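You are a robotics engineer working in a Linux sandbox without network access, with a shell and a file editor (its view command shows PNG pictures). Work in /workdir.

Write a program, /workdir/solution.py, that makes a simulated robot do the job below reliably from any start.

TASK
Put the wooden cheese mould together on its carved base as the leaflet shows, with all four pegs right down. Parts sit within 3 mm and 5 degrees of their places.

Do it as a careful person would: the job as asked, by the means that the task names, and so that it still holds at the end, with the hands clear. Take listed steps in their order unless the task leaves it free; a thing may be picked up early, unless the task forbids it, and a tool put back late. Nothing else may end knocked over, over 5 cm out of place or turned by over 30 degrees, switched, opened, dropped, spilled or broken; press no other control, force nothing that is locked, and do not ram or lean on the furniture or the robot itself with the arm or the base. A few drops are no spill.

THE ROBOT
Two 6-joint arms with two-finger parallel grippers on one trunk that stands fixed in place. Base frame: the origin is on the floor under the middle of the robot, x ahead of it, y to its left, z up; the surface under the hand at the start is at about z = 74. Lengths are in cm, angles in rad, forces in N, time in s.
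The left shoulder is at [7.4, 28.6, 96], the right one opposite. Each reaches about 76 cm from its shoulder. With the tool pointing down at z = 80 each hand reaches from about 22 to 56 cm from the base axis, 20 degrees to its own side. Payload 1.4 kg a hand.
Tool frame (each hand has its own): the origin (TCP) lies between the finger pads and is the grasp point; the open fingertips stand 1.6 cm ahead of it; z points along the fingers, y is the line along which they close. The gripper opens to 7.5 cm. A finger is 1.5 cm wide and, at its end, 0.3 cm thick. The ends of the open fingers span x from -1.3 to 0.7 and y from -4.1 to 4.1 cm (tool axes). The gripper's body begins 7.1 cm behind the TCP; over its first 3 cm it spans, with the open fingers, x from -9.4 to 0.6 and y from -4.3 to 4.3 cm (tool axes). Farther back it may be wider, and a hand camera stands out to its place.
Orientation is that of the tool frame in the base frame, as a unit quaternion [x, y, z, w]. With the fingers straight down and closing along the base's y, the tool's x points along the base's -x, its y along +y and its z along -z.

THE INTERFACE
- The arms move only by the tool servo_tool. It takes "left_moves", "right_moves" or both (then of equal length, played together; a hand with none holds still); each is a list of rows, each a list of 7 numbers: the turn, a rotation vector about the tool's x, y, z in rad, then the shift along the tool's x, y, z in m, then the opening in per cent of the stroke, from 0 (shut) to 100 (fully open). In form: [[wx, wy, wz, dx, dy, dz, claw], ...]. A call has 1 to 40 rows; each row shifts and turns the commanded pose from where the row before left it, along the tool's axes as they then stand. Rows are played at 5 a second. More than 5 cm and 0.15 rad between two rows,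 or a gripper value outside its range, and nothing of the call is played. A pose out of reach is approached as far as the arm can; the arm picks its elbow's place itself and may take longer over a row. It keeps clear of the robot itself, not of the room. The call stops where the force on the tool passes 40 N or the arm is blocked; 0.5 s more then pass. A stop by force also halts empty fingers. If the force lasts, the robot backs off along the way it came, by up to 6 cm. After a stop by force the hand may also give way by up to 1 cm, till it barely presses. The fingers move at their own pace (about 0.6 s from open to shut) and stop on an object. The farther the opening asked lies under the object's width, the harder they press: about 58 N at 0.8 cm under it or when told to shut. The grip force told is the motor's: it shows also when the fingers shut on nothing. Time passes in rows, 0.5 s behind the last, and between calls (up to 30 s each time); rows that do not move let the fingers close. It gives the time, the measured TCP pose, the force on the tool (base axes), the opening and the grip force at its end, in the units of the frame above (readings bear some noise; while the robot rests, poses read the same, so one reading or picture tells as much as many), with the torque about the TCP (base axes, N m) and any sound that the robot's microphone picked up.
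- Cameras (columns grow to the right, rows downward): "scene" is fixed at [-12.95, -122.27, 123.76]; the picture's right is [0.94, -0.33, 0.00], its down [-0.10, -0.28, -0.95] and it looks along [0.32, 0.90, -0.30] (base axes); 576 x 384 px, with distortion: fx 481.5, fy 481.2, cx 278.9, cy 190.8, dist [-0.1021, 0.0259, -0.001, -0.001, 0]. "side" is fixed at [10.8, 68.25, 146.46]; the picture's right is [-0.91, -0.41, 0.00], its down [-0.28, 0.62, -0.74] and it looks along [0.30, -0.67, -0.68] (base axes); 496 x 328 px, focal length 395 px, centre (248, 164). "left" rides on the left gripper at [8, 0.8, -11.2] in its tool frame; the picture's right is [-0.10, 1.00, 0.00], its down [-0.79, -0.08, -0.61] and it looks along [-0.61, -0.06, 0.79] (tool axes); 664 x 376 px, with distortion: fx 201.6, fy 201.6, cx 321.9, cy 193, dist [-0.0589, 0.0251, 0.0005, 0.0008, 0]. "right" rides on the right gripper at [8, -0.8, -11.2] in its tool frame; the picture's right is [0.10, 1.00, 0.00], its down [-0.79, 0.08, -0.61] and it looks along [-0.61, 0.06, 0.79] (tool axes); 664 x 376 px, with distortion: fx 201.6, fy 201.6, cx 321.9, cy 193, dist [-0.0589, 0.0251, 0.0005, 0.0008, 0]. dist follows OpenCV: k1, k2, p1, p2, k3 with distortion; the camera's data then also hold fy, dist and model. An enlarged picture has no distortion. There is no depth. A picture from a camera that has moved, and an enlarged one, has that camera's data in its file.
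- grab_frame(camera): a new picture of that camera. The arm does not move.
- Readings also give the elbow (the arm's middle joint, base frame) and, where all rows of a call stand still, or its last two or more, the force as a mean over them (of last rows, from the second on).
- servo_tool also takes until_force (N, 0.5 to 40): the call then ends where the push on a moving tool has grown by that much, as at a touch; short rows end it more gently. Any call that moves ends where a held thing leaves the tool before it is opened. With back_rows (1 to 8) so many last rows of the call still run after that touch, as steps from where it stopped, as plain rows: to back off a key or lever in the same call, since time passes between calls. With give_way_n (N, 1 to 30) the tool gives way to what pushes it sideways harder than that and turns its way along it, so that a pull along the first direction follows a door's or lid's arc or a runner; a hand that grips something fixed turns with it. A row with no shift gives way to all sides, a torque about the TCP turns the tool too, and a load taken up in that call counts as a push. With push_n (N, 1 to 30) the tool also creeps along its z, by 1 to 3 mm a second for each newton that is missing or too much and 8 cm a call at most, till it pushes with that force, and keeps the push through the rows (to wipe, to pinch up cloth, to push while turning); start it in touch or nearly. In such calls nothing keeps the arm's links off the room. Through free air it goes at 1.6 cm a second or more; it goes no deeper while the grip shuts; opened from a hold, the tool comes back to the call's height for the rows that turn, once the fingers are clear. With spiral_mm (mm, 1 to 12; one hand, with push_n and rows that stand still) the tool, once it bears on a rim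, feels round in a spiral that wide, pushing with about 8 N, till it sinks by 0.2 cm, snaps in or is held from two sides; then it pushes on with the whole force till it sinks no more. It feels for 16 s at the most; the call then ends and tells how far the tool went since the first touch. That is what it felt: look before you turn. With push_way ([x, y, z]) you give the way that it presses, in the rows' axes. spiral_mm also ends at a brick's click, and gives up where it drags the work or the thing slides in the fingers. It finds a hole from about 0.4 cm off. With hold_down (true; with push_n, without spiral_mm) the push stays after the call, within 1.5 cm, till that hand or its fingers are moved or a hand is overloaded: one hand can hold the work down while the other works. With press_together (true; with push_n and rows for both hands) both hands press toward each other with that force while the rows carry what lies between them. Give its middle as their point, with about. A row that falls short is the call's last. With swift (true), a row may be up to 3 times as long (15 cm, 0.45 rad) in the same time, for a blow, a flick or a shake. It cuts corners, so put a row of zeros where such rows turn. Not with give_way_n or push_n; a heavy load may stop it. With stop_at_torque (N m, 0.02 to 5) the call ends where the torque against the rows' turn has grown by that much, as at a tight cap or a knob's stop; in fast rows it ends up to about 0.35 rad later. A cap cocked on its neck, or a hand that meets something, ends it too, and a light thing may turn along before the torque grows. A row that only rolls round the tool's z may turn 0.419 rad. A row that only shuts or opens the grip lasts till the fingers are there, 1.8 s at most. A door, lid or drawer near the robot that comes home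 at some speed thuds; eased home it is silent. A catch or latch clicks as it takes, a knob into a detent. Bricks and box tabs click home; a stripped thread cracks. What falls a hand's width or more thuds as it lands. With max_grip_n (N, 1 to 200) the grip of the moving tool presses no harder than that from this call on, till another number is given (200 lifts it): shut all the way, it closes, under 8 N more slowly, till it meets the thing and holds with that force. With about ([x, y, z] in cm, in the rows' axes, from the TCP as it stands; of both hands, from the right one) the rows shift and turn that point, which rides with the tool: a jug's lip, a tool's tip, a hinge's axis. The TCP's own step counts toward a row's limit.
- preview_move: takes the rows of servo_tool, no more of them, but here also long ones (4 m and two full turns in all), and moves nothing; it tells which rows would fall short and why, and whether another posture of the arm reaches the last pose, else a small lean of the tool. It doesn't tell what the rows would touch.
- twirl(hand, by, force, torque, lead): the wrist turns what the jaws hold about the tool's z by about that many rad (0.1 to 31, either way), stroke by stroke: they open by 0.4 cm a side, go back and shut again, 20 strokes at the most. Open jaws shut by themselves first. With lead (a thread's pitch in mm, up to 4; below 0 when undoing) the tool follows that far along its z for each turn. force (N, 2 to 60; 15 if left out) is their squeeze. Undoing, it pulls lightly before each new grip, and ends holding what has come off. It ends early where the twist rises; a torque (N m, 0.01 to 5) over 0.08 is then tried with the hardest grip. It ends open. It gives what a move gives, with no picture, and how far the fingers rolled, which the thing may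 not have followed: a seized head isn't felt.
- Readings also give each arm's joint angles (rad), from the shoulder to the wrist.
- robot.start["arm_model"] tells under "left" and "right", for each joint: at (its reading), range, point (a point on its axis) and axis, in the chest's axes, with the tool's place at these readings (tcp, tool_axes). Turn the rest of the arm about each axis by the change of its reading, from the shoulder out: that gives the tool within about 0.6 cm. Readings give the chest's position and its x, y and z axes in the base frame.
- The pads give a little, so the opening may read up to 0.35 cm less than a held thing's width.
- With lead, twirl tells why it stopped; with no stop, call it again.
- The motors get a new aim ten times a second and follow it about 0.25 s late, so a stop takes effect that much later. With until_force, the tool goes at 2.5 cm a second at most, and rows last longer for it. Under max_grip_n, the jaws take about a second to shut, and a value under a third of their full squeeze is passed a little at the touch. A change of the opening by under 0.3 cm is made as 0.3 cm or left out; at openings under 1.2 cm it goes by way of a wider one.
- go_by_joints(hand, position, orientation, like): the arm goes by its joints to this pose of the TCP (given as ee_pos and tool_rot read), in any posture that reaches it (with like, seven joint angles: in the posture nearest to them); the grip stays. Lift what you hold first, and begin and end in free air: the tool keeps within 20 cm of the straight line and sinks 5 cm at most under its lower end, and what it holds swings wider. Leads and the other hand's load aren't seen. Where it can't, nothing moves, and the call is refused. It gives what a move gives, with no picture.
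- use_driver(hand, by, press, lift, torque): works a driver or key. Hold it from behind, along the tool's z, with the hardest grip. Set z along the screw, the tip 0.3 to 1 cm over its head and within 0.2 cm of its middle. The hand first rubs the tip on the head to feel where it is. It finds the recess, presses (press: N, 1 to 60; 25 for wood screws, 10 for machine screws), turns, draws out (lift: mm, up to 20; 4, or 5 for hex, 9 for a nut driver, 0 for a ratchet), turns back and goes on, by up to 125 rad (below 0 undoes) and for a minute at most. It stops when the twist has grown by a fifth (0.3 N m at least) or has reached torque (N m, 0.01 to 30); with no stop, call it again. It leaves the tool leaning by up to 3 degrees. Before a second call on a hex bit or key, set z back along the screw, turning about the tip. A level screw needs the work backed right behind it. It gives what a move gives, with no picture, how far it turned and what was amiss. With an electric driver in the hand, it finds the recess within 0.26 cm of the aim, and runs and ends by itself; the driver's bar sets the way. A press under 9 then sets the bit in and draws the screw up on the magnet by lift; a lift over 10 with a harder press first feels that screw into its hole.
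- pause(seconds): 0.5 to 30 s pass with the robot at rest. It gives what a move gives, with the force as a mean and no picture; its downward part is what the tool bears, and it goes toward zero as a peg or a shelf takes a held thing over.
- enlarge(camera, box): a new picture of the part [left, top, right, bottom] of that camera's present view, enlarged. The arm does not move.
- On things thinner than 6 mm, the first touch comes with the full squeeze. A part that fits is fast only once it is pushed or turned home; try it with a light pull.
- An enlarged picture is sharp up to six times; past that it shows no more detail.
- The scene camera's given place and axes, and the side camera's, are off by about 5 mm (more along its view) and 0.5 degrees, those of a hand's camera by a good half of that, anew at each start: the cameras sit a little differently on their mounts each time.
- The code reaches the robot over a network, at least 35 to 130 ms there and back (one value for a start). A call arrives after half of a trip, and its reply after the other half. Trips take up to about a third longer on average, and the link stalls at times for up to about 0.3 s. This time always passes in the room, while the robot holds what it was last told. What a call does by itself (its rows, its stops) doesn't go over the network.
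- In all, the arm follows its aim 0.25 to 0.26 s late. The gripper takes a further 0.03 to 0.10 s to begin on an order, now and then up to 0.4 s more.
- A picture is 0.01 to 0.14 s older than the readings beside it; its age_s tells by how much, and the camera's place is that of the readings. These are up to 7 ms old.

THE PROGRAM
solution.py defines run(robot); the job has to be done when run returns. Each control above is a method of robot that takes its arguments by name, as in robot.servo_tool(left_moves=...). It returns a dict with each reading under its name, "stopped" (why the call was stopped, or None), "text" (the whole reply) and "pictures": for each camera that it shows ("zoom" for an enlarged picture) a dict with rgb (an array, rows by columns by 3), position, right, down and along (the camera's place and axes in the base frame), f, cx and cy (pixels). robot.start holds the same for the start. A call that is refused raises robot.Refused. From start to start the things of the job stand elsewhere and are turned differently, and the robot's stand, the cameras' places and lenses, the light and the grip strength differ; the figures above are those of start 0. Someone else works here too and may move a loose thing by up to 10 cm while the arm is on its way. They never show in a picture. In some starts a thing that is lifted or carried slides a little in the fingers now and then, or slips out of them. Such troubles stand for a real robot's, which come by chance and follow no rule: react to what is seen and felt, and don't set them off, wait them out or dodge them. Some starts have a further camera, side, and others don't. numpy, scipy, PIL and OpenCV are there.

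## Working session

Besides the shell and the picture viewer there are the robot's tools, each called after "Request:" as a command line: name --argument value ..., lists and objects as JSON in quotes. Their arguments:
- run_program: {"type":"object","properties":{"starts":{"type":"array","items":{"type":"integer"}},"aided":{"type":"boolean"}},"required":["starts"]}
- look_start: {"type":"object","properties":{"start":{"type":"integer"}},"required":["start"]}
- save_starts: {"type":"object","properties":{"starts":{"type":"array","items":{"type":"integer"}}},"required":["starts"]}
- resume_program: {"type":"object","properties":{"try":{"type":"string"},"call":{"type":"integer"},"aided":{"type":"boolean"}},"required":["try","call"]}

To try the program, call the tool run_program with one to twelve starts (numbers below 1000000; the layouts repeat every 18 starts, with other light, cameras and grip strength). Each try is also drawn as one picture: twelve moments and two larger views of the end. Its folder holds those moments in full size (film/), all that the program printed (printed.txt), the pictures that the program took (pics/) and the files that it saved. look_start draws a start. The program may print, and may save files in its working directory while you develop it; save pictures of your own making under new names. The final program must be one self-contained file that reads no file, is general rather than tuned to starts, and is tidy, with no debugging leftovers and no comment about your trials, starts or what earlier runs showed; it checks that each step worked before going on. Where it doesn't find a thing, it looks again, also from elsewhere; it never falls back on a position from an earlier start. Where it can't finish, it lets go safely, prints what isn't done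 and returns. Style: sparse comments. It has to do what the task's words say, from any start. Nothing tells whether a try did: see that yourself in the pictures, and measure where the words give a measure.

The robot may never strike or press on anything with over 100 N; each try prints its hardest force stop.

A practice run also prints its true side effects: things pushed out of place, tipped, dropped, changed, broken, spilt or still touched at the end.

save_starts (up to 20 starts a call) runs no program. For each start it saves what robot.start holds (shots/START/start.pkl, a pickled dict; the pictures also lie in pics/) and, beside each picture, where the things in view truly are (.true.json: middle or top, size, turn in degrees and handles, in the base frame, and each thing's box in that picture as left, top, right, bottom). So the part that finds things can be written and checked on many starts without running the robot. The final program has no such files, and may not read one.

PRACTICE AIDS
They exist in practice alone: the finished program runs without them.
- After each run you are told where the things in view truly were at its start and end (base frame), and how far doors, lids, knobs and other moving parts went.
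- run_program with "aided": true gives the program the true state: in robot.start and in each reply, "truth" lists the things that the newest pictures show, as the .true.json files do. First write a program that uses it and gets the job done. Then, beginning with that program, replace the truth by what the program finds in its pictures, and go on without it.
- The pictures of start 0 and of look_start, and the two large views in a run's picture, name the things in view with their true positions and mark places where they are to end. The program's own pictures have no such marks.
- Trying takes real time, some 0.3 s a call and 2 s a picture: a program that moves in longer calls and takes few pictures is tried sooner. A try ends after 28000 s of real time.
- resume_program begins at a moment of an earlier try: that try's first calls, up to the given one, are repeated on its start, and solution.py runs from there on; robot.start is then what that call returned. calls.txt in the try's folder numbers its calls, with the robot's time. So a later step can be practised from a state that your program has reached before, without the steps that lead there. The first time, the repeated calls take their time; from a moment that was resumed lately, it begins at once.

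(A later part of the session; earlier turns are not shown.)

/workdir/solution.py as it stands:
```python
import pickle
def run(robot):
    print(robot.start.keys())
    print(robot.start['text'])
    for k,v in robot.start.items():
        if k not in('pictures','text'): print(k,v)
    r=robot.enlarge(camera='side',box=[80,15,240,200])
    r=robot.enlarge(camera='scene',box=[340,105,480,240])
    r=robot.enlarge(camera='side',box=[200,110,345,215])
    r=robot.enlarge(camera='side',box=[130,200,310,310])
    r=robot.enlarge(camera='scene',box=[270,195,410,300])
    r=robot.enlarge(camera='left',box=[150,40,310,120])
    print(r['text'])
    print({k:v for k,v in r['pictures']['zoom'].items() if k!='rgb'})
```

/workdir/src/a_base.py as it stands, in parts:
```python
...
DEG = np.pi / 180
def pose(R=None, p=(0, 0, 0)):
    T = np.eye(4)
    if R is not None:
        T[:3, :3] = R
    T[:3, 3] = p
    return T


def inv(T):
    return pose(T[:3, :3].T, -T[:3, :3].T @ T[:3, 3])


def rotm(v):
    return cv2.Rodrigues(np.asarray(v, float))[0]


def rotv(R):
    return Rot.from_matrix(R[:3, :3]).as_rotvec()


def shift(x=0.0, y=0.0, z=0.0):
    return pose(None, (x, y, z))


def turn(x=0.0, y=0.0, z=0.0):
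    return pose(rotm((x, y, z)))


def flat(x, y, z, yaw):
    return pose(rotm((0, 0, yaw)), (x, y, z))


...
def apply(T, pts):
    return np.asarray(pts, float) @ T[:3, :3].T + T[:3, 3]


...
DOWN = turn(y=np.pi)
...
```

```bash
cd /workdir; cat > exp/common.py <<'EOF'
import pickle,time
np.set_printoptions(precision=2,suppress=True,linewidth=170)
def read(r,h):
    return pose(Rot.from_quat(r[h+'_tool_rot']).as_matrix(),r[h+'_ee_pos'])
def rows_between(A,B,claw,step=4.0,ang=0.13):
    w=rotv(inv(A)@B); d=B[:3,3]-A[:3,3]
    n=max(1,int(np.ceil(max(np.linalg.norm(d)/step,np.linalg.norm(w)/ang))))
    rows=[];P=A
    for i in range(1,n+1):
        Q=pose(A[:3,:3]@rotm(w*i/n),A[:3,3]+d*i/n)
        D=inv(P)@Q
        rows.append([*map(float,rotv(D)),*map(float,D[:3,3]/100),claw]);P=Q
    return rows
def tool(x,y,z,yaw=0,tilt=0):
    return flat(x,y,z,yaw*DEG)@DOWN@turn(y=-tilt*DEG)
def diff(A,B):
    return np.r_[B[:3,3]-A[:3,3],rotv(B[:3,:3]@A[:3,:3].T)/DEG]
EOF
cat > exp/e1.py <<'EOF'
def run(robot):
    h='right'
    log=[]
    r=robot.start
    cmd=read(r,h)
    def go(T,claw=100,extra=0,**k):
        nonlocal cmd,r
        rows=rows_between(cmd,T,claw)+[[0,0,0,0,0,0,claw]]*extra
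        t0=time.time()
        r=robot.servo_tool(right_moves=rows,**k)
        cmd=T
        print('%.1f'%r['t'],len(rows),'err',diff(cmd,read(r,h)),'pos',r[h+'_ee_pos'],'F',r[h+'_force'],r['stopped'],list(r['pictures']),'%.1f'%(time.time()-t0))
    go(cmd); print(r['text'])
    go(cmd); go(cmd)
    for i in range(8): go(shift(0.1,0,0)@cmd)
    for i in range(8): go(shift(-0.1,0,0)@cmd)
    for i in range(8): go(shift(0,0.1,0)@cmd)
    for i in range(8): go(shift(0,0,-0.1)@cmd)
    for i in range(8): go(shift(0,0,0.1)@cmd)
    print('big')
    for T in (tool(42,-8,90,0),tool(42,-8,84,0),tool(42,-8,90,0),tool(36,-8,90,0),tool(42,-8,90,0),tool(42,-8,90,60),tool(42,-8,90,-60),tool(42,-8,90,0,20),tool(42,-8,90,0)):
        go(T); go(T); go(T,extra=5)
    print(robot.preview_move(right_moves=rows_between(cmd,tool(62,-8,90,0),100))['text'])
    print(robot.grab_frame(camera='right')['text'])
EOF
cat src/a_base.py exp/common.py exp/e1.py > solution.py
```

```text
(no output)
```

Request:
run_program --starts '[0]'

```text
start 0: the program ran to its end; ended at 73 s after 72 calls; force stops 0; side effects: none; picture: runs/003_start0/film.png
truly, at the start (base frame, cm): carved mould base middle [41.7, -7.4, 75.0], turned 173.0 degrees; tenon wall middle [23.1, 23.0, 77.0], turned -56.0 degrees; slotted wall middle [44.5, 29.7, 77.0], turned 178.0 degrees; tenon wall middle [30.8, -44.8, 77.0], turned -21.0 degrees; slotted wall middle [33.1, -26.1, 77.0], turned -121.0 degrees; mould peg middle [21.9, -0.7, 78.0], turned -89.0 degrees; mould peg middle [22.0, -4.7, 78.0], turned -89.0 degrees; mould peg middle [22.1, -8.7, 78.0], turned -89.0 degrees; mould peg middle [22.1, -12.7, 78.0], turned -89.0 degrees; peg block middle [22.0, -6.7, 75.6], turned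 -89.0 degrees; leaflet middle [67.3, -5.7, 87.3], turned -92.0 degrees
truly, at the end (base frame, cm): carved mould base middle [41.7, -7.4, 75.0], turned 173.0 degrees; tenon wall middle [23.1, 23.0, 77.0], turned -56.0 degrees; slotted wall middle [44.5, 29.7, 77.0], turned 178.0 degrees; tenon wall middle [30.8, -44.8, 77.0], turned -21.0 degrees; slotted wall middle [33.1, -26.1, 77.0], turned -121.0 degrees; mould peg middle [21.9, -0.7, 78.0], turned -89.0 degrees; mould peg middle [22.0, -4.7, 78.0], turned -89.0 degrees; mould peg middle [22.1, -8.7, 78.0], turned -89.0 degrees; mould peg middle [22.1, -12.7, 78.0], turned -89.0 degrees; peg block middle [22.0, -6.7, 75.6], turned -89.0 degrees; leaflet middle [67.3, -5.7, 87.3], turned -92.0 degrees
[ 0.15  0.13  0.88  1.03 -0.34  0.46] pos [42.15, -7.87, 84.88] F [0.5, 0.2, 1.4] None [] 0.8
42.9 2 err [ 0.19  0.04 -1.41  0.46  0.57  0.34] pos [42.19, -7.96, 88.59] F [-0.6, 0.0, 0.1] None [] 0.5
43.7 1 err [-0.34 -0.24 -1.27 -0.23  1.83  0.34] pos [41.66, -8.24, 88.73] F [-0.5, -0.3, -1.1] None [] 0.4
45.5 6 err [-0.33 -0.23 -1.24 -0.11  1.83  0.46] pos [41.67, -8.23, 88.76] F [-0.5, -0.2, 0.3] None [] 0.7
46.5 2 err [-0.38 -0.21 -0.2  -0.57  2.18  0.92] pos [35.62, -8.21, 89.8] F [1.8, 1.0, 1.7] None [] 0.7
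47.3 1 err [-0.09  0.05 -0.42 -0.23  1.26  0.23] pos [35.91, -7.95, 89.58] F [2.7, 1.1, -0.1] None [] 0.4
49.1 6 err [-0.1   0.05 -0.43 -0.11  1.26  0.23] pos [35.9, -7.95, 89.57] F [1.5, 1.1, 0.2] None [] 0.8
50.1 2 err [ 0.14  0.54  0.34  1.49 -1.72 -0.92] pos [42.14, -7.46, 90.34] F [-1.2, -1.8, -0.2] None [] 0.5
50.9 1 err [-0.31  0.24  0.48  0.8  -0.57 -0.46] pos [41.69, -7.76, 90.48] F [-2.7, -1.7, 0.0] None [] 0.4
52.7 6 err [-0.3   0.23  0.49  0.8  -0.57 -0.46] pos [41.7, -7.77, 90.49] F [-2.6, -1.4, -1.1] None [] 1.0
55.1 9 err [-0.12 -0.21  0.07  0.18  0.37 -2.51] pos [41.88, -8.21, 90.07] F [1.1, 1.7, 1.3] None [] 1.0
55.9 1 err [-0.02 -0.21  0.05  0.24  0.27 -1.18] pos [41.98, -8.21, 90.05] F [1.5, 0.9, 0.1] None [] 0.4
57.7 6 err [-0.03 -0.2   0.04  0.24  0.27 -1.08] pos [41.97, -8.2, 90.04] F [0.7, 0.2, 0.5] None [] 0.7
61.7 17 err [-0.59  0.29 -0.84 -0.5   1.88  3.03] pos [41.41, -7.71, 89.16] F [3.0, 1.0, -0.1] None [] 1.9
62.5 1 err [-0.41  0.38 -0.94 -0.32  1.51  1.18] pos [41.59, -7.62, 89.06] F [1.9, 0.6, 0.0] None [] 0.4
64.3 6 err [-0.4   0.36 -0.94 -0.32  1.51  1.18] pos [41.6, -7.64, 89.06] F [3.0, 1.2, -0.3] None [] 0.7
66.7 9 err [-0.28 -0.14 -0.92  0.04  2.39 -2.2 ] pos [41.72, -8.14, 89.08] F [1.8, 0.8, 0.2] None [] 1.3
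67.5 1 err [-0.01 -0.12 -0.87 -0.22  1.7  -0.74] pos [41.99, -8.12, 89.13] F [1.1, 0.7, -0.1] None [] 0.4
69.3 6 err [-0.03 -0.12 -0.87 -0.22  1.7  -0.74] pos [41.97, -8.12, 89.13] F [2.5, 1.9, 0.2] None [] 0.8
70.5 3 err [ 0.73  0.3   0.13  0.34 -3.21 -0.34] pos [42.73, -7.7, 90.13] F [-2.2, -1.4, -0.2] None [] 0.5
71.3 1 err [-0.22 -0.02  0.34 -0.34 -0.8  -0.23] pos [41.78, -8.02, 90.34] F [-3.5, -1.3, -1.0] None [] 0.6
73.1 6 err [-0.2  -0.02  0.34 -0.34 -0.8  -0.23] pos [41.8, -8.02, 90.34] F [-2.9, -0.6, -1.0] None [] 0.8
right hand would fall short: row 2, 3, 4, 5 (row 2: joint 4 at its end (1 is at the shoulder); short by 3.7 cm and 0.0 rad; no clear posture reaches the last pose from here)
taken
```

```bash
cd /workdir; head -72 runs/003_start0/printed.txt | cut -c1-150
```

```text
0.8 1 err [ 0.02 -0.01  0.    0.    0.    0.  ] pos [33.87, -20.25, 95.7] F [0.2, 1.0, -0.6] None [] 0.4
t: 0.8
left_ee_pos: [26.32, 6.2, 95.89]
left_tool_rot: [0.006, 1.0, -0.008, -0.003]
left_force: [0.3, 0.8, 0.4]
left_mean force: [-0.5, 0.02, 0.07]
left_ft_torque: [0.01, 0.01, -0.01]
left_finger_gap: 7.5
left_gripper_force: 0.0
left_joint angles: [0.761, 0.267, 0.0, 1.606, 1.262, 1.557, 0.749]
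left_elbow: [12.5, 23.8, 121.49]
right_ee_pos: [33.87, -20.25, 95.7]
right_tool_rot: [-0.002, 1.0, 0.005, -0.001]
right_force: [0.2, 1.0, -0.6]
right_mean force: [0.12, -0.11, 0.3]
right_ft_torque: [0.03, -0.02, 0.03]
right_finger_gap: 7.5
right_gripper_force: 0.1
right_joint angles: [0.29, 0.25, 0.0, 1.635, 1.255, 1.56, 0.284]
right_elbow: [14.2, -27.6, 121.61]
right joints allow a turn about the tool's z of: [1.745, -2.443]
chest position: [-0.02, -0.01, 96.01]
chest axes: [[1.0, 0.0, 0.0], [0.0, 1.0, 0.0], [0.0, 0.0, 1.0]]
1.6 1 err [ 0.02 -0.01  0.    0.    0.    0.  ] pos [33.87, -20.25, 95.7] F [-0.6, -0.2, -0.4] None [] 0.4
2.4 1 err [ 0.02 -0.01  0.    0.    0.    0.  ] pos [33.87, -20.25, 95.7] F [0.9, -0.9, 0.2] None [] 0.4
3.2 1 err [-0.07 -0.05 -0.01  0.    0.    0.  ] pos [33.88, -20.29, 95.69] F [-0.5, -0.8, 0.4] None [] 0.4
4.0 1 err [-0.16 -0.03 -0.01  0.    0.    0.  ] pos [33.89, -20.27, 95.69] F [0.2, 1.3, 0.7] None [] 0.4
4.8 1 err [-0.27 -0.05 -0.01  0.    0.    0.  ] pos [33.88, -20.29, 95.69] F [-0.5, -0.5, -0.4] None [] 0.4
5.6 1 err [-0.36 -0.05 -0.01  0.    0.    0.  ] pos [33.89, -20.29, 95.69] F [-2.4, 0.5, -1.5] None [] 0.4
6.5 1 err [-0.39  0.01  0.03  0.   -0.11 -0.  ] pos [33.96, -20.23, 95.73] F [-2.2, -0.5, -0.6] None [] 0.7
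7.3 1 err [-0.46 -0.03 -0.02  0.   -0.11 -0.12] pos [33.99, -20.27, 95.68] F [-2.4, -0.7, -0.2] None [] 0.4
8.1 1 err [-0.31  0.01  0.08  0.12 -0.34 -0.12] pos [34.24, -20.23, 95.78] F [-2.1, -0.7, -1.3] None [] 0.4
8.9 1 err [-0.3   0.03  0.01  0.12 -0.34 -0.12] pos [34.35, -20.21, 95.71] F [-1.8, -0.5, 0.0] None [] 0.4
9.7 1 err [-0.19  0.02  0.02  0.12 -0.34 -0.12] pos [34.36, -20.22, 95.72] F [-0.1, 0.2, -0.7] None [] 0.4
10.5 1 err [-0.09  0.03  0.03  0.12 -0.34 -0.12] pos [34.36, -20.21, 95.73] F [-1.9, 0.3, -0.9] None [] 0.4
11.3 1 err [ 0.01  0.06  0.04  0.12 -0.34 -0.12] pos [34.36, -20.18, 95.74] F [-1.3, 0.4, -0.5] None [] 0.4
12.1 1 err [ 0.11  0.07  0.04  0.12 -0.34 -0.12] pos [34.36, -20.17, 95.74] F [-0.3, 0.7, -1.2] None [] 0.6
12.8 1 err [ 0.19  0.11  0.03  0.12 -0.34 -0.  ] pos [34.34, -20.13, 95.73] F [-0.1, 0.6, 0.3] None [] 0.4
13.7 1 err [ 0.29  0.12  0.04  0.12 -0.46 -0.  ] pos [34.34, -20.12, 95.74] F [0.8, 0.1, 0.6] None [] 0.4
14.4 1 err [ 0.38  0.08  0.04  0.12 -0.34 -0.  ] pos [34.33, -20.16, 95.74] F [1.2, 0.5, 0.1] None [] 0.4
15.2 1 err [ 0.46  0.13  0.04  0.12 -0.34 -0.  ] pos [34.31, -20.11, 95.74] F [1.3, -0.1, 0.3] None [] 0.4
16.0 1 err [ 0.42  0.01  0.01  0.   -0.23 -0.  ] pos [34.27, -20.13, 95.71] F [1.1, 0.6, 1.1] None [] 0.4
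16.8 1 err [ 0.37 -0.07 -0.02  0.   -0.23  0.11] pos [34.22, -20.11, 95.68] F [1.6, 0.4, 1.1] None [] 0.4
17.6 1 err [ 0.37 -0.15 -0.04  0.   -0.23  0.11] pos [34.22, -20.09, 95.66] F [1.3, 0.7, 0.6] None [] 0.6
18.4 1 err [ 0.36 -0.23 -0.05  0.   -0.12  0.11] pos [34.21, -20.07, 95.65] F [0.7, -0.3, 0.1] None [] 0.4
19.2 1 err [ 0.35 -0.32 -0.05  0.   -0.12  0.11] pos [34.2, -20.06, 95.65] F [1.2, 0.1, 0.5] None [] 0.4
20.0 1 err [ 0.3  -0.28 -0.04  0.   -0.12  0.11] pos [34.15, -19.92, 95.66] F [1.7, -0.2, 1.0] None [] 0.4
20.8 1 err [ 0.28 -0.32 -0.05  0.   -0.12  0.11] pos [34.13, -19.86, 95.65] F [1.2, 0.2, -0.1] None [] 0.4
21.6 1 err [ 0.23 -0.26 -0.04  0.   -0.12  0.11] pos [34.08, -19.7, 95.66] F [0.9, -0.2, 1.0] None [] 0.4
22.4 1 err [ 0.23 -0.24  0.06  0.   -0.12  0.11] pos [34.08, -19.68, 95.66] F [1.5, 0.4, 0.0] None [] 0.4
23.2 1 err [ 0.24 -0.23  0.15  0.   -0.12  0.11] pos [34.09, -19.67, 95.65] F [0.4, 0.2, -0.4] None [] 0.6
24.0 1 err [ 0.23 -0.22  0.24  0.   -0.12  0.11] pos [34.08, -19.66, 95.64] F [0.0, 0.2, 1.0] None [] 0.4
24.8 1 err [ 0.23 -0.21  0.34  0.11 -0.11  0.11] pos [34.08, -19.65, 95.64] F [0.8, -0.5, 0.4] None [] 0.4
25.6 1 err [ 0.15 -0.23  0.32 -0.    0.11  0.12] pos [34.0, -19.67, 95.52] F [1.4, 0.1, 0.3] None [] 0.4
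26.4 1 err [ 0.12 -0.23  0.29 -0.    0.11  0.12] pos [33.97, -19.67, 95.39] F [2.2, 0.6, 1.0] None [] 0.4
27.2 1 err [ 0.16 -0.24  0.27  0.   -0.    0.11] pos [34.01, -19.68, 95.27] F [1.6, -0.6, 0.1] None [] 0.4
28.0 1 err [ 0.21 -0.19  0.34  0.12 -0.23  0.11] pos [34.06, -19.63, 95.24] F [0.4, -0.2, -0.1] None [] 0.4
28.8 1 err [ 0.21 -0.18  0.23  0.12 -0.23  0.11] pos [34.06, -19.62, 95.23] F [1.3, 0.4, 0.1] None [] 0.6
29.6 1 err [ 0.2  -0.18  0.14  0.12 -0.23 -0.  ] pos [34.05, -19.62, 95.24] F [0.8, -0.9, 0.8] None [] 0.4
30.4 1 err [ 0.18 -0.18  0.04  0.   -0.11 -0.  ] pos [34.03, -19.62, 95.24] F [0.9, -0.1, 0.4] None [] 0.4
31.2 1 err [ 0.17 -0.19 -0.06  0.   -0.12  0.11] pos [34.02, -19.63, 95.24] F [-0.1, -0.5, -0.4] None [] 0.4
32.0 1 err [ 0.17 -0.19 -0.13  0.   -0.12  0.11] pos [34.02, -19.63, 95.27] F [0.8, -0.5, -0.9] None [] 0.4
32.8 1 err [ 0.15 -0.18 -0.23  0.   -0.    0.11] pos [34.0, -19.62, 95.27] F [-0.9, -0.6, 0.0] None [] 0.4
33.6 1 err [ 0.14 -0.19 -0.31  0.   -0.    0.11] pos [33.99, -19.63, 95.29] F [0.1, -0.1, -0.2] None [] 0.4
34.4 1 err [ 0.08 -0.21 -0.42 -0.    0.11  0.12] pos [33.93, -19.65, 95.28] F [-1.3, -0.8, 0.1] None [] 1.0
big
35.8 4 err [ 0.06 -0.13 -0.11  1.37 -0.92  0.8 ] pos [42.06, -8.13, 89.89] F [-2.2, -1.4, -1.3] None [] 0.6
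36.5 1 err [-0.22 -0.22  0.09  0.92 -0.23  0.34] pos [41.78, -8.22, 90.09] F [-3.5, -1.9, -1.0] None [] 0.4
38.4 6 err [-0.22 -0.2   0.1   0.92 -0.23  0.34] pos [41.78, -8.2, 90.1] F [-2.3, -1.2, -0.1] None [] 0.8
39.3 2 err [-0.29 -0.16  1.    0.34  0.69  0.34] pos [41.71, -8.16, 85.0] F [-0.6, 0.2, 0.3] None [] 0.5
40.1 1 err [ 0.16  0.13  0.9   1.03 -0.46  0.34] pos [42.16, -7.87, 84.9] F [-0.6, 0.2, 0.4] None [] 0.6
41.9 6 err [ 0.15  0.13  0.88  1.03 -0.34  0.46] pos [42.15, -7.87, 84.88] F [0.5, 0.2, 1.4] None [] 0.8
```

```bash
cd /workdir; cat >> exp/common.py <<'EOF'
def campose(p):
    R=np.array([p['right'],p['down'],p['along']]).T
    u,_,vt=np.linalg.svd(R)
    return pose(u@vt,p['position'])
def boxof(p0,C,pts,m=0.1):
    X=apply(inv(C),pts)
    K=np.array([[p0['f'],0,p0['cx']],[0,p0.get('fy',p0['f']),p0['cy']],[0,0,1]])
    uv=cv2.projectPoints(X,np.zeros(3),np.zeros(3),K,np.array(p0.get('dist',[0]*5),float))[0][:,0]
    lo,hi=uv.min(0),uv.max(0);d=(hi-lo)*m
    H,W=p0['rgb'].shape[:2]
    lo=np.maximum(lo-d,0);hi=np.minimum(hi+d,[W,H])
    return [int(lo[0]),int(lo[1]),int(hi[0]),int(hi[1])]
def corners(t):
    T=flat(*t['centre'],t['yaw']*DEG)
    return apply(T,np.array([[i,j,k] for i in(-.5,.5) for j in(-.5,.5) for k in(-.5,.5)])*t['size'])
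class Hand:
    def __init__(s,robot,h):
        s.robot=robot;s.h=h;s.r=robot.start;s.cmd=read(s.r,h);s.claw=100
        s.p0=robot.start['pictures'][h];s.X=inv(s.cmd)@campose(s.p0);s.log=[]
    def go(s,T,claw=None,extra=2,step=4.0,**k):
        if claw is not None: s.claw=claw
        rows=rows_between(s.cmd,T,s.claw,step)+[[0,0,0,0,0,0,s.claw]]*extra
        s.r=s.robot.servo_tool(**{s.h+'_moves':rows},**k);s.cmd=T
        if s.r['stopped']: print('STOP',s.r['stopped'])
        return s.r
    def T(s): return read(s.r,s.h)
    def zoom(s,pts,tag=None,m=0.1):
        r=s.robot.enlarge(camera=s.h,box=boxof(s.p0,s.T()@s.X,pts,m))
        s.log.append(dict(tag=tag,pic=r['pictures']['zoom'],T=s.T(),cmd=s.cmd,q=s.r[s.h+'_joint angles'],h=s.h,gap=s.r[s.h+'_finger_gap']))
        return r['pictures']['zoom']
EOF
cat > exp/e2.py <<'EOF'
def run(robot):
    R=Hand(robot,'right');L=Hand(robot,'left')
    tr=robot.start['truth']
    base=tr[0];ten=tr[3];slo=tr[4]
    L.go(tool(25,35,97,0))
    for T in (tool(40,-7,88,-7),tool(36,-7,84,-7),tool(34,-7,90,-7,15),tool(41,-13,86,83),tool(41,-9,90,83),tool(41,-2,86,-70),tool(42,-8,96,30),tool(38,-12,84,40)):
        R.go(T);R.zoom(corners(base),'base',0.03)
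    R.go(tool(30,-25,92,0))
    for T in (tool(30.8,-44.8,88,-21),tool(30.8,-44.8,84,-21),tool(31,-50,84,69),tool(28,-53,82,69,15),tool(33,-37,84,-111),tool(27,-50,86,25)):
        R.go(shift(0,0,4)@T);R.go(T);R.zoom(corners(ten),'ten',0.03)
    R.go(tool(30,-35,92,0))
    for T in (tool(33,-26,88,-31),tool(31,-33,84,59),tool(29,-35,83,59,15),tool(36,-20,84,-100),tool(28,-31,86,15)):
        R.go(shift(0,0,4)@T);R.go(T);R.zoom(corners(slo),'slo',0.03)
    R.go(tool(30,-20,95,0))
    for T in (tool(22,-7,90,0),tool(22,-14,88,85),tool(26,-8,88,40)):
        R.go(T);R.zoom(np.vstack([corners(t) for t in tr[5:10]]),'peg',0.03)
    pickle.dump(R.log,open('log.pkl','wb'))
EOF
cat src/a_base.py exp/common.py exp/e2.py > solution.py
```

```text
(no output)
```

Request:
run_program --starts '[0]' --aided true

```text
start 0: the program ran to its end; ended at 74 s after 59 calls; force stops 4, the hardest at 60 N; side effects: none; picture: runs/004_start0/film.png
truly, at the start (base frame, cm): carved mould base middle [41.7, -7.4, 75.0], turned 173.0 degrees; tenon wall middle [23.1, 23.0, 77.0], turned -56.0 degrees; slotted wall middle [44.5, 29.7, 77.0], turned 178.0 degrees; tenon wall middle [30.8, -44.8, 77.0], turned -21.0 degrees; slotted wall middle [33.1, -26.1, 77.0], turned -121.0 degrees; mould peg middle [21.9, -0.7, 78.0], turned -89.0 degrees; mould peg middle [22.0, -4.7, 78.0], turned -89.0 degrees; mould peg middle [22.1, -8.7, 78.0], turned -89.0 degrees; mould peg middle [22.1, -12.7, 78.0], turned -89.0 degrees; peg block middle [22.0, -6.7, 75.6], turned -89.0 degrees; leaflet middle [67.3, -5.7, 87.3], turned -92.0 degrees
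truly, at the end (base frame, cm): carved mould base middle [41.7, -7.4, 75.0], turned 173.0 degrees; tenon wall middle [23.1, 23.0, 77.0], turned -56.0 degrees; slotted wall middle [44.5, 29.7, 77.0], turned 178.0 degrees; tenon wall middle [33.5, -45.8, 77.0], turned -22.0 degrees; slotted wall middle [33.1, -26.1, 77.0], turned -121.0 degrees; mould peg middle [21.9, -0.7, 78.0], turned -89.0 degrees; mould peg middle [22.0, -4.7, 78.0], turned -89.0 degrees; mould peg middle [22.1, -8.7, 78.0], turned -89.0 degrees; mould peg middle [22.1, -12.7, 78.0], turned -89.0 degrees; peg block middle [22.0, -6.7, 75.6], turned -89.0 degrees
STOP stopped in row 3 (right hand): the force on the tool passed its limit at 42 N (the readings are from after the stop); the commanded pose is now the measured one
STOP stopped in row 3 (right hand): the force on the tool passed its limit at 46 N (the readings are from after the stop); the commanded pose is now the measured one
STOP stopped in row 3 (right hand): the force on the tool passed its limit at 49 N (the readings are from after the stop); the commanded pose is now the measured one
STOP stopped in row 3 (right hand): the force on the tool passed its limit at 60 N (the readings are from after the stop); the commanded pose is now the measured one
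```

```bash
cd /workdir; cut -c1-200 runs/004_start0/calls.txt | sed -n '17,59p'; cat > mont2.py <<'EOF'
import sys,glob
from PIL import Image,ImageDraw
def mont(files,out,cols=3,w=560):
    ims=[Image.open(f).convert('RGB') for f in files]
    h=int(w*ims[0].size[1]/ims[0].size[0])
    M=Image.new('RGB',(w*cols,h*((len(ims)+cols-1)//cols)))
    for i,(im,f) in enumerate(zip(ims,files)):
        im=im.resize((w,h));ImageDraw.Draw(im).text((3,3),f.split('/')[-1],fill='yellow')
        M.paste(im,((i%cols)*w,(i//cols)*h))
    M.save(out)
if __name__=='__main__':
    mont(sys.argv[4:],sys.argv[1],int(sys.argv[2]),int(sys.argv[3]))
EOF
python3 mont2.py v/a.png 4 420 runs/004_start0/pics/*zoom.png
```

```text
17 23.7 s enlarge
18 25.9 s servo_tool
19 27.9 s servo_tool
20 29.1 s servo_tool
21 29.2 s enlarge
22 30.4 s servo_tool
23 31.6 s servo_tool
24 31.7 s enlarge
25 35.3 s servo_tool
26 36.5 s servo_tool
27 36.6 s enlarge
28 38.2 s servo_tool
29 39.4 s servo_tool
30 39.5 s enlarge
31 40.9 s servo_tool
32 41.7 s servo_tool
33 41.8 s enlarge
34 43.8 s servo_tool
35 45.0 s servo_tool
36 45.1 s enlarge
37 45.9 s servo_tool
38 46.7 s servo_tool
39 47.8 s servo_tool
40 47.9 s enlarge
41 48.9 s servo_tool
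42 50.7 s servo_tool
43 50.8 s enlarge
44 51.6 s servo_tool
45 53.3 s servo_tool
46 53.4 s enlarge
47 58.8 s servo_tool
48 59.9 s servo_tool
49 60.0 s enlarge
50 64.2 s servo_tool
51 65.4 s servo_tool
52 65.5 s enlarge
53 66.9 s servo_tool
54 67.7 s servo_tool
55 67.8 s enlarge
56 71.2 s servo_tool
57 71.3 s enlarge
58 73.7 s servo_tool
59 73.8 s enlarge
```

View /workdir/v/a.png

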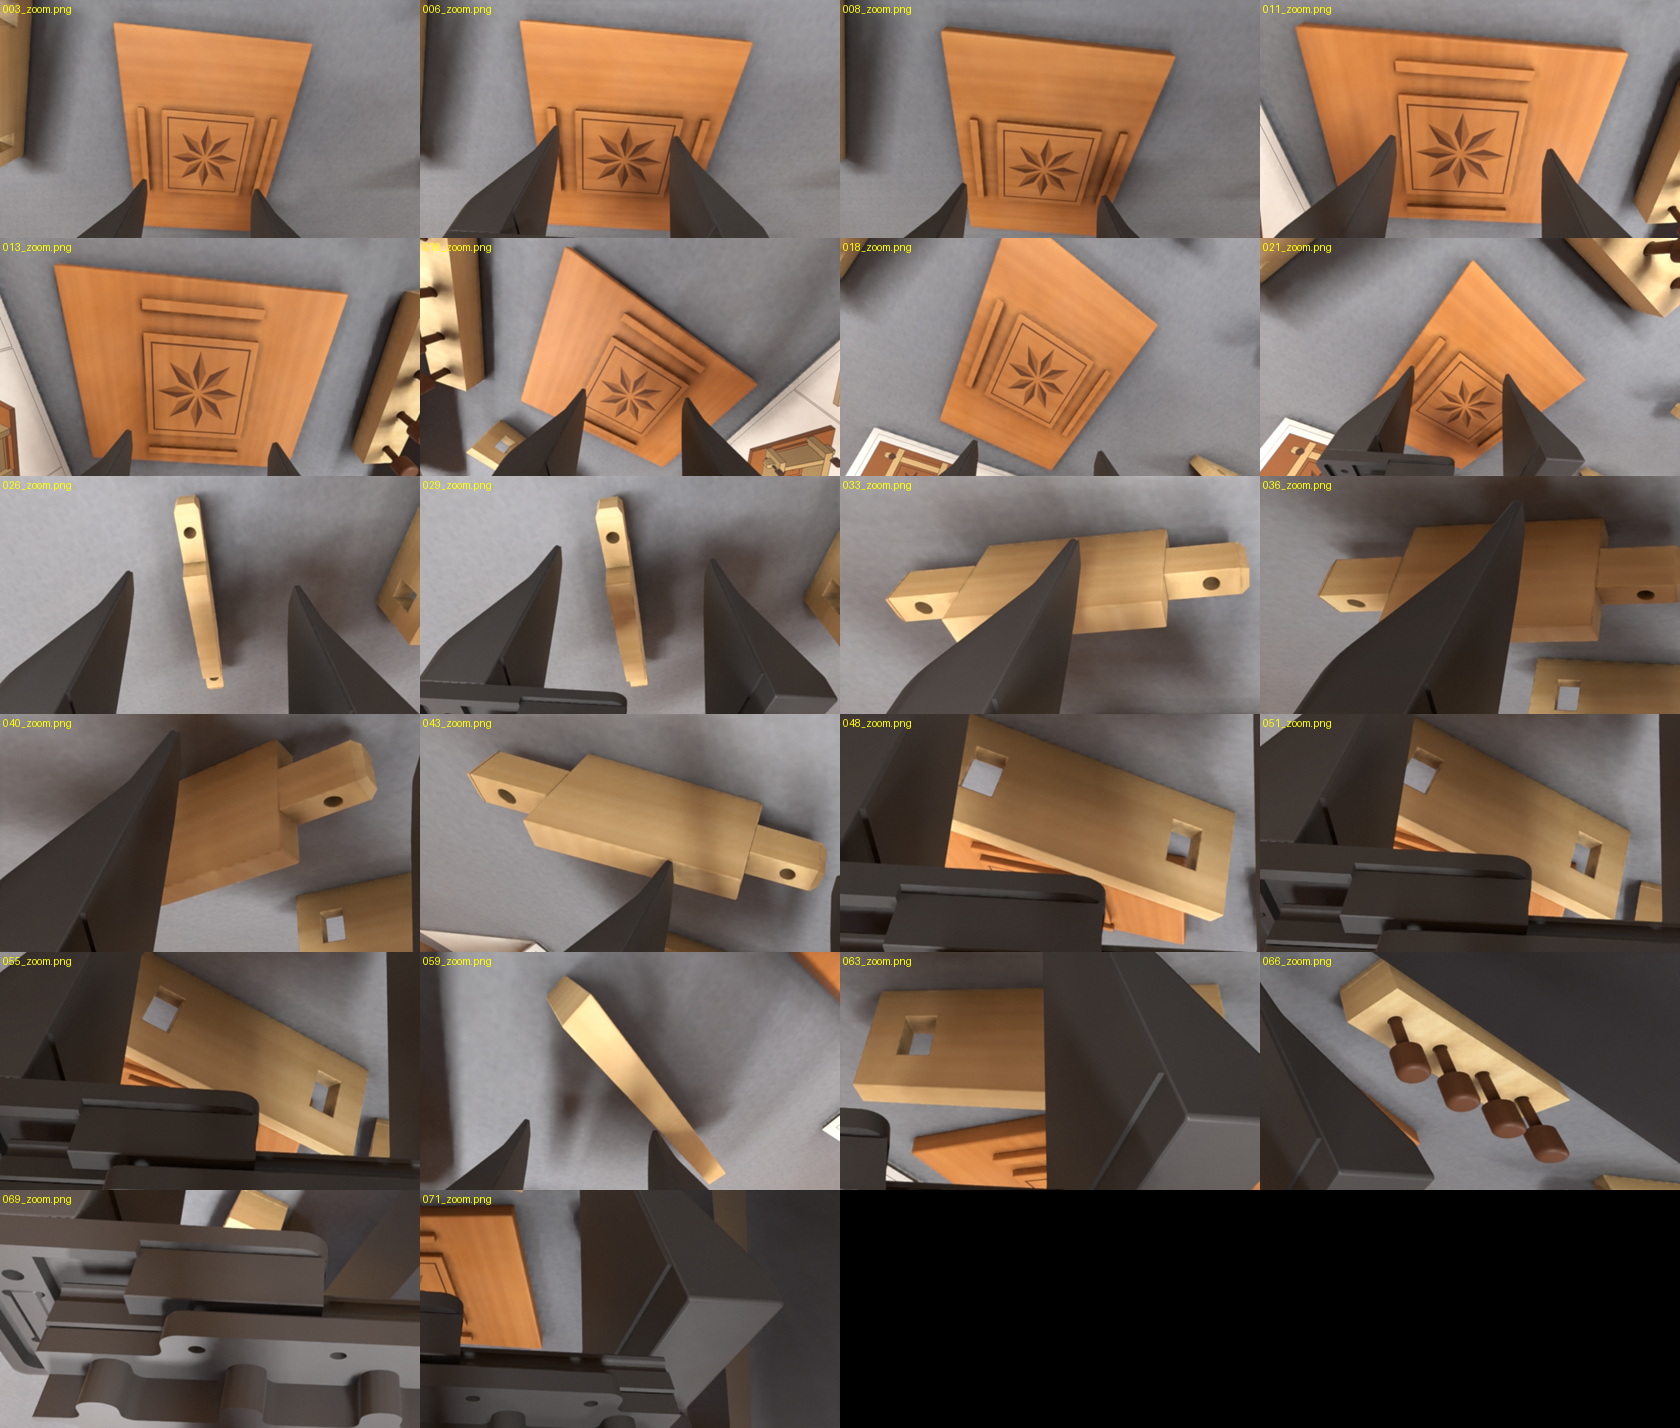

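```bash
cd /workdir; P=runs/004_start0/pics; python3 mont2.py v/a.png 2 900 $P/011_zoom.png $P/029_zoom.png $P/043_zoom.png $P/048_zoom.png; ls runs/004_start0; cat $P/011_zoom.json
```

```text
calls.txt
film
film.png
log.pkl
pics
printed.txt
solution.py
{"position": [40.49, -20.89, 97.47], "right": [-0.9996, 0.0254, -0.0139], "down": [0.0115, 0.7897, 0.6134], "along": [0.0265, 0.6131, -0.7896], "f": 472.1, "cx": 337.2, "cy": 280.8, "age_s": 0.015}
```

View /workdir/v/a.png

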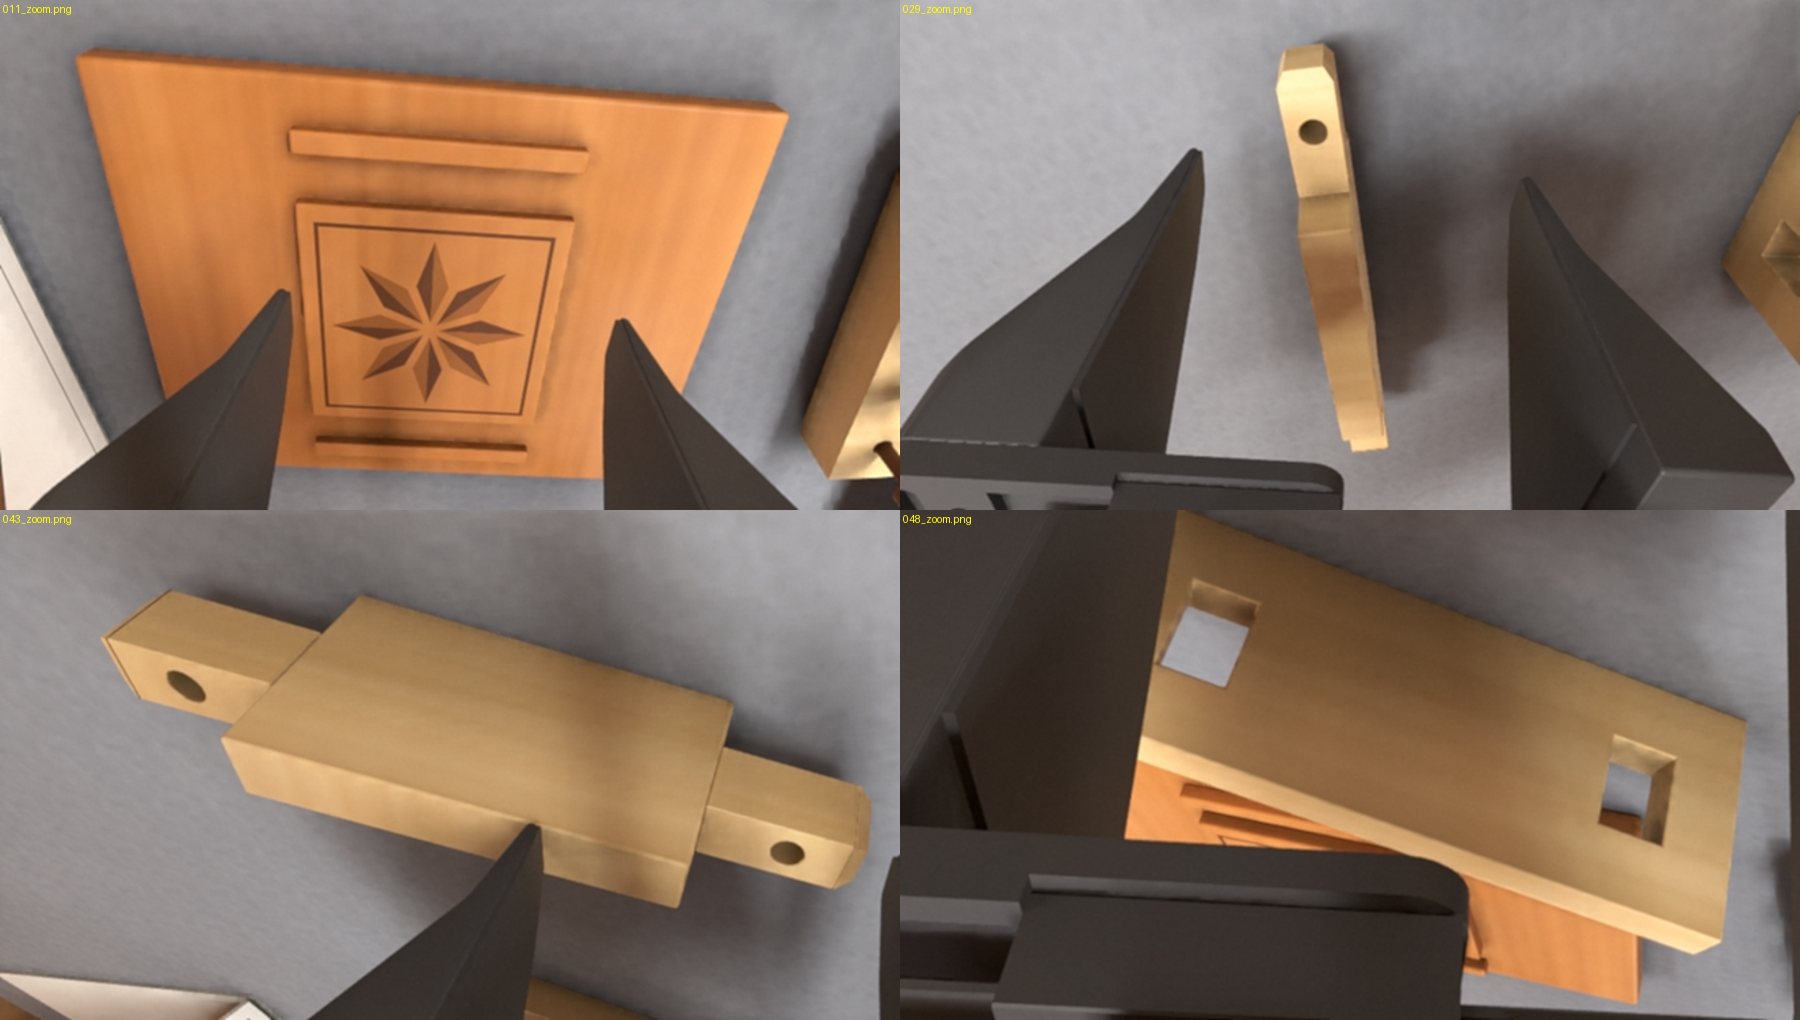

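```bash
cd /workdir; cat > dev.py <<'EOF'
import pickle,sys,json,glob
exec(open('/workdir/src/a_base.py').read())
exec(open('/workdir/exp/common.py').read())
from scipy.optimize import least_squares
from scipy.ndimage import map_coordinates
def proj(p,Xc): return np.c_[Xc[:,0]/Xc[:,2]*p['f']+p['cx'],Xc[:,1]/Xc[:,2]*p['f']+p['cy']]
def pnp(p,X,uv):
    K=np.array([[p['f'],0,p['cx']],[0,p['f'],p['cy']],[0,0,1]])
    ok,r,t=cv2.solvePnP(np.array(X,float),np.array(uv,float),K,None,flags=cv2.SOLVEPNP_SQPNP)
    r,t=cv2.solvePnPRefineLM(np.array(X,float),np.array(uv,float),K,None,r,t)
    return pose(rotm(r),t.ravel())
def rect(p,T,o,ax,ay,ru,rv,s=50):
    u=np.arange(ru[0],ru[1],1/s);v=np.arange(rv[1],rv[0],-1/s)
    U,V=np.meshgrid(u,v)
    X=np.array(o)+U.reshape(-1,1)*np.array(ax)+V.reshape(-1,1)*np.array(ay)
    uv=proj(p,apply(T,X)).astype(np.float32)
    im=cv2.remap(np.ascontiguousarray(p['rgb']),uv[:,0].reshape(U.shape),uv[:,1].reshape(U.shape),cv2.INTER_CUBIC)
    for a in range(int(np.ceil(ru[0])),int(ru[1])+1):
        x=int(round((a-ru[0])*s));cv2.line(im,(x,0),(x,12),(0,0,255),1);cv2.putText(im,str(a),(x+2,24),0,.4,(0,0,255))
    for a in range(int(np.ceil(rv[0])),int(rv[1])+1):
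        y=int(round((rv[1]-a)*s));cv2.line(im,(0,y),(12,y),(0,0,255),1);cv2.putText(im,str(a),(14,y+4),0,.4,(0,0,255))
    return im
def save(f,im): cv2.imwrite(f,np.ascontiguousarray(im[...,::-1]))
EOF
cat > t1.py <<'EOF'
from dev import *
log=pickle.load(open('runs/004_start0/log.pkl','rb'))
p=log[3]['pic'];k=664/900
def isect(a,b,c,d):
    h=lambda q:np.r_[q,1]
    x=np.cross(np.cross(h(a),h(b)),np.cross(h(c),h(d)));return x[:2]/x[2]
c3=isect((77,58),(165,392),(275,465),(600,479));c4=isect((788,116),(685,392),(275,465),(600,479))
uv=np.array([(77,58),(788,116),c3,c4])*k
T=pnp(p,[(11.5,-9,0),(-11.5,-9,0),(11.5,9,0),(-11.5,9,0)],uv)
print(campose(p)@T)
save('v/a.png',rect(p,T,(0,0,.4),(1,0,0),(0,1,0),(-8,8),(-9,9),60))
EOF
python3 t1.py
```

```text
[[ 0.99  0.1  -0.03 42.25]
 [-0.1   0.99  0.01 -6.77]
 [ 0.03 -0.01  1.   75.26]
 [ 0.    0.    0.    1.  ]]
```

View /workdir/v/a.png

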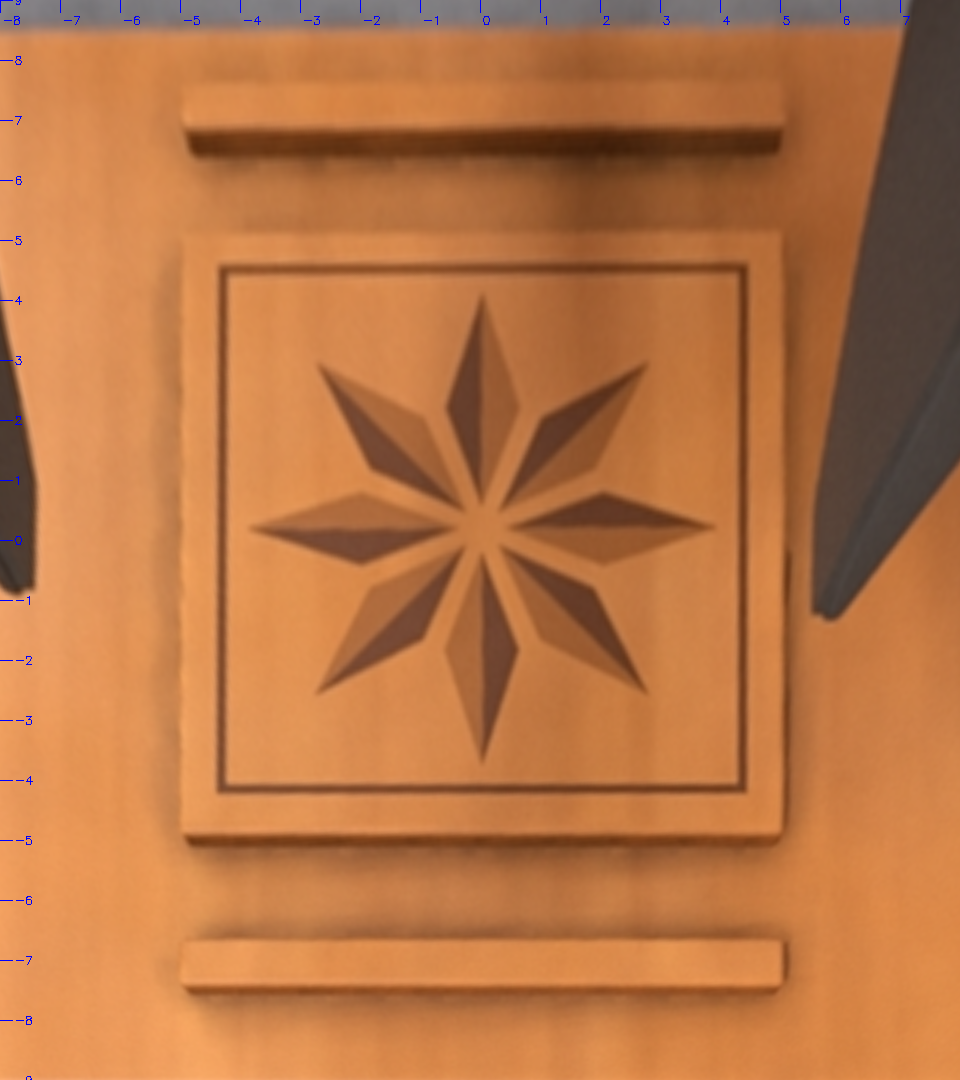

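```bash
cd /workdir; python3 - <<'EOF'
s=open('exp/common.py').read()
s=s.replace("if s.r['stopped']: print('STOP',s.r['stopped'])","""if s.r['stopped']:
            print('STOP',s.r['stopped'])
            s.cmd=s.T()""")
open('exp/common.py','w').write(s)
EOF
cat > exp/e3.py <<'EOF'
def run(robot):
    R=Hand(robot,'right');L=Hand(robot,'left')
    def show(): print(R.r['t'],R.r['right_ee_pos'],R.r['right_force'],R.r.get('right_mean force'),R.r['right_finger_gap'])
    L.go(tool(25,35,97,0))
    R.go(tool(46,-21,92,0))
    for c in (100,60,22,0):
        R.go(R.cmd,c,extra=4);show()
        r=robot.grab_frame(camera='right');R.log.append(dict(pic=r['pictures']['right'],T=R.T(),gap=r['right_finger_gap']))
        r=robot.enlarge(camera='right',box=[230,130,450,254]);R.log.append(dict(pic=r['pictures']['zoom'],T=R.T(),gap=r['right_finger_gap']))
    R.go(tool(46,-21,80,0));show()
    R.go(tool(46,-21,72,0),extra=0,step=0.5,until_force=5);show()
    print(R.r['text'])
    R.go(R.cmd,extra=3);show()
    for i in range(8):
        R.go(shift(0,2,0)@R.cmd,step=0.5);show()
    R.go(shift(0,-1,15)@R.cmd);show()
    robot.grab_frame(camera='scene')
    pickle.dump(R.log,open('log.pkl','wb'))
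EOF
cat src/a_base.py exp/common.py exp/e3.py > solution.py
```

```text
(no output)
```

Request:
run_program --starts '[0]'

```text
start 0: the program crashed; ended at 6 s after 4 calls; force stops 0; side effects: none; picture: runs/005_start0/film.png
truly, at the start (base frame, cm): carved mould base middle [41.7, -7.4, 75.0], turned 173.0 degrees; tenon wall middle [23.1, 23.0, 77.0], turned -56.0 degrees; slotted wall middle [44.5, 29.7, 77.0], turned 178.0 degrees; tenon wall middle [30.8, -44.8, 77.0], turned -21.0 degrees; slotted wall middle [33.1, -26.1, 77.0], turned -121.0 degrees; mould peg middle [21.9, -0.7, 78.0], turned -89.0 degrees; mould peg middle [22.0, -4.7, 78.0], turned -89.0 degrees; mould peg middle [22.1, -8.7, 78.0], turned -89.0 degrees; mould peg middle [22.1, -12.7, 78.0], turned -89.0 degrees; peg block middle [22.0, -6.7, 75.6], turned -89.0 degrees; leaflet middle [67.3, -5.7, 87.3], turned -92.0 degrees
truly, at the end (base frame, cm): carved mould base middle [41.7, -7.4, 75.0], turned 173.0 degrees; tenon wall middle [23.1, 23.0, 77.0], turned -56.0 degrees; slotted wall middle [44.5, 29.7, 77.0], turned 178.0 degrees; tenon wall middle [30.8, -44.8, 77.0], turned -21.0 degrees; slotted wall middle [33.1, -26.1, 77.0], turned -121.0 degrees; mould peg middle [21.9, -0.7, 78.0], turned -89.0 degrees; mould peg middle [22.0, -4.7, 78.0], turned -89.0 degrees; mould peg middle [22.1, -8.7, 78.0], turned -89.0 degrees; mould peg middle [22.1, -12.7, 78.0], turned -89.0 degrees; leaflet middle [67.3, -5.7, 87.3], turned -92.0 degrees; peg block middle [22.0, -6.7, 75.6], turned -89.0 degrees
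6.0 [45.99, -20.61, 92.27] [-2.9, 0.3, -0.2] [-2.09, -0.05, -0.54] 7.5
Traceback (most recent call last):
  File "solution.py", line 136, in run
    r=robot.grab_frame(camera='right');R.log.append(dict(pic=r['pictures']['right'],T=R.T(),gap=r['right_finger_gap']))
                                                                                                ~^^^^^^^^^^^^^^^^^^^^
KeyError: 'right_finger_gap'
```

```bash
cd /workdir; sed -i "s/gap=r\['right_finger_gap'\]/gap=R.r['right_finger_gap']/" exp/e3.py; cat src/a_base.py exp/common.py exp/e3.py > solution.py
```

```text
(no output)
```

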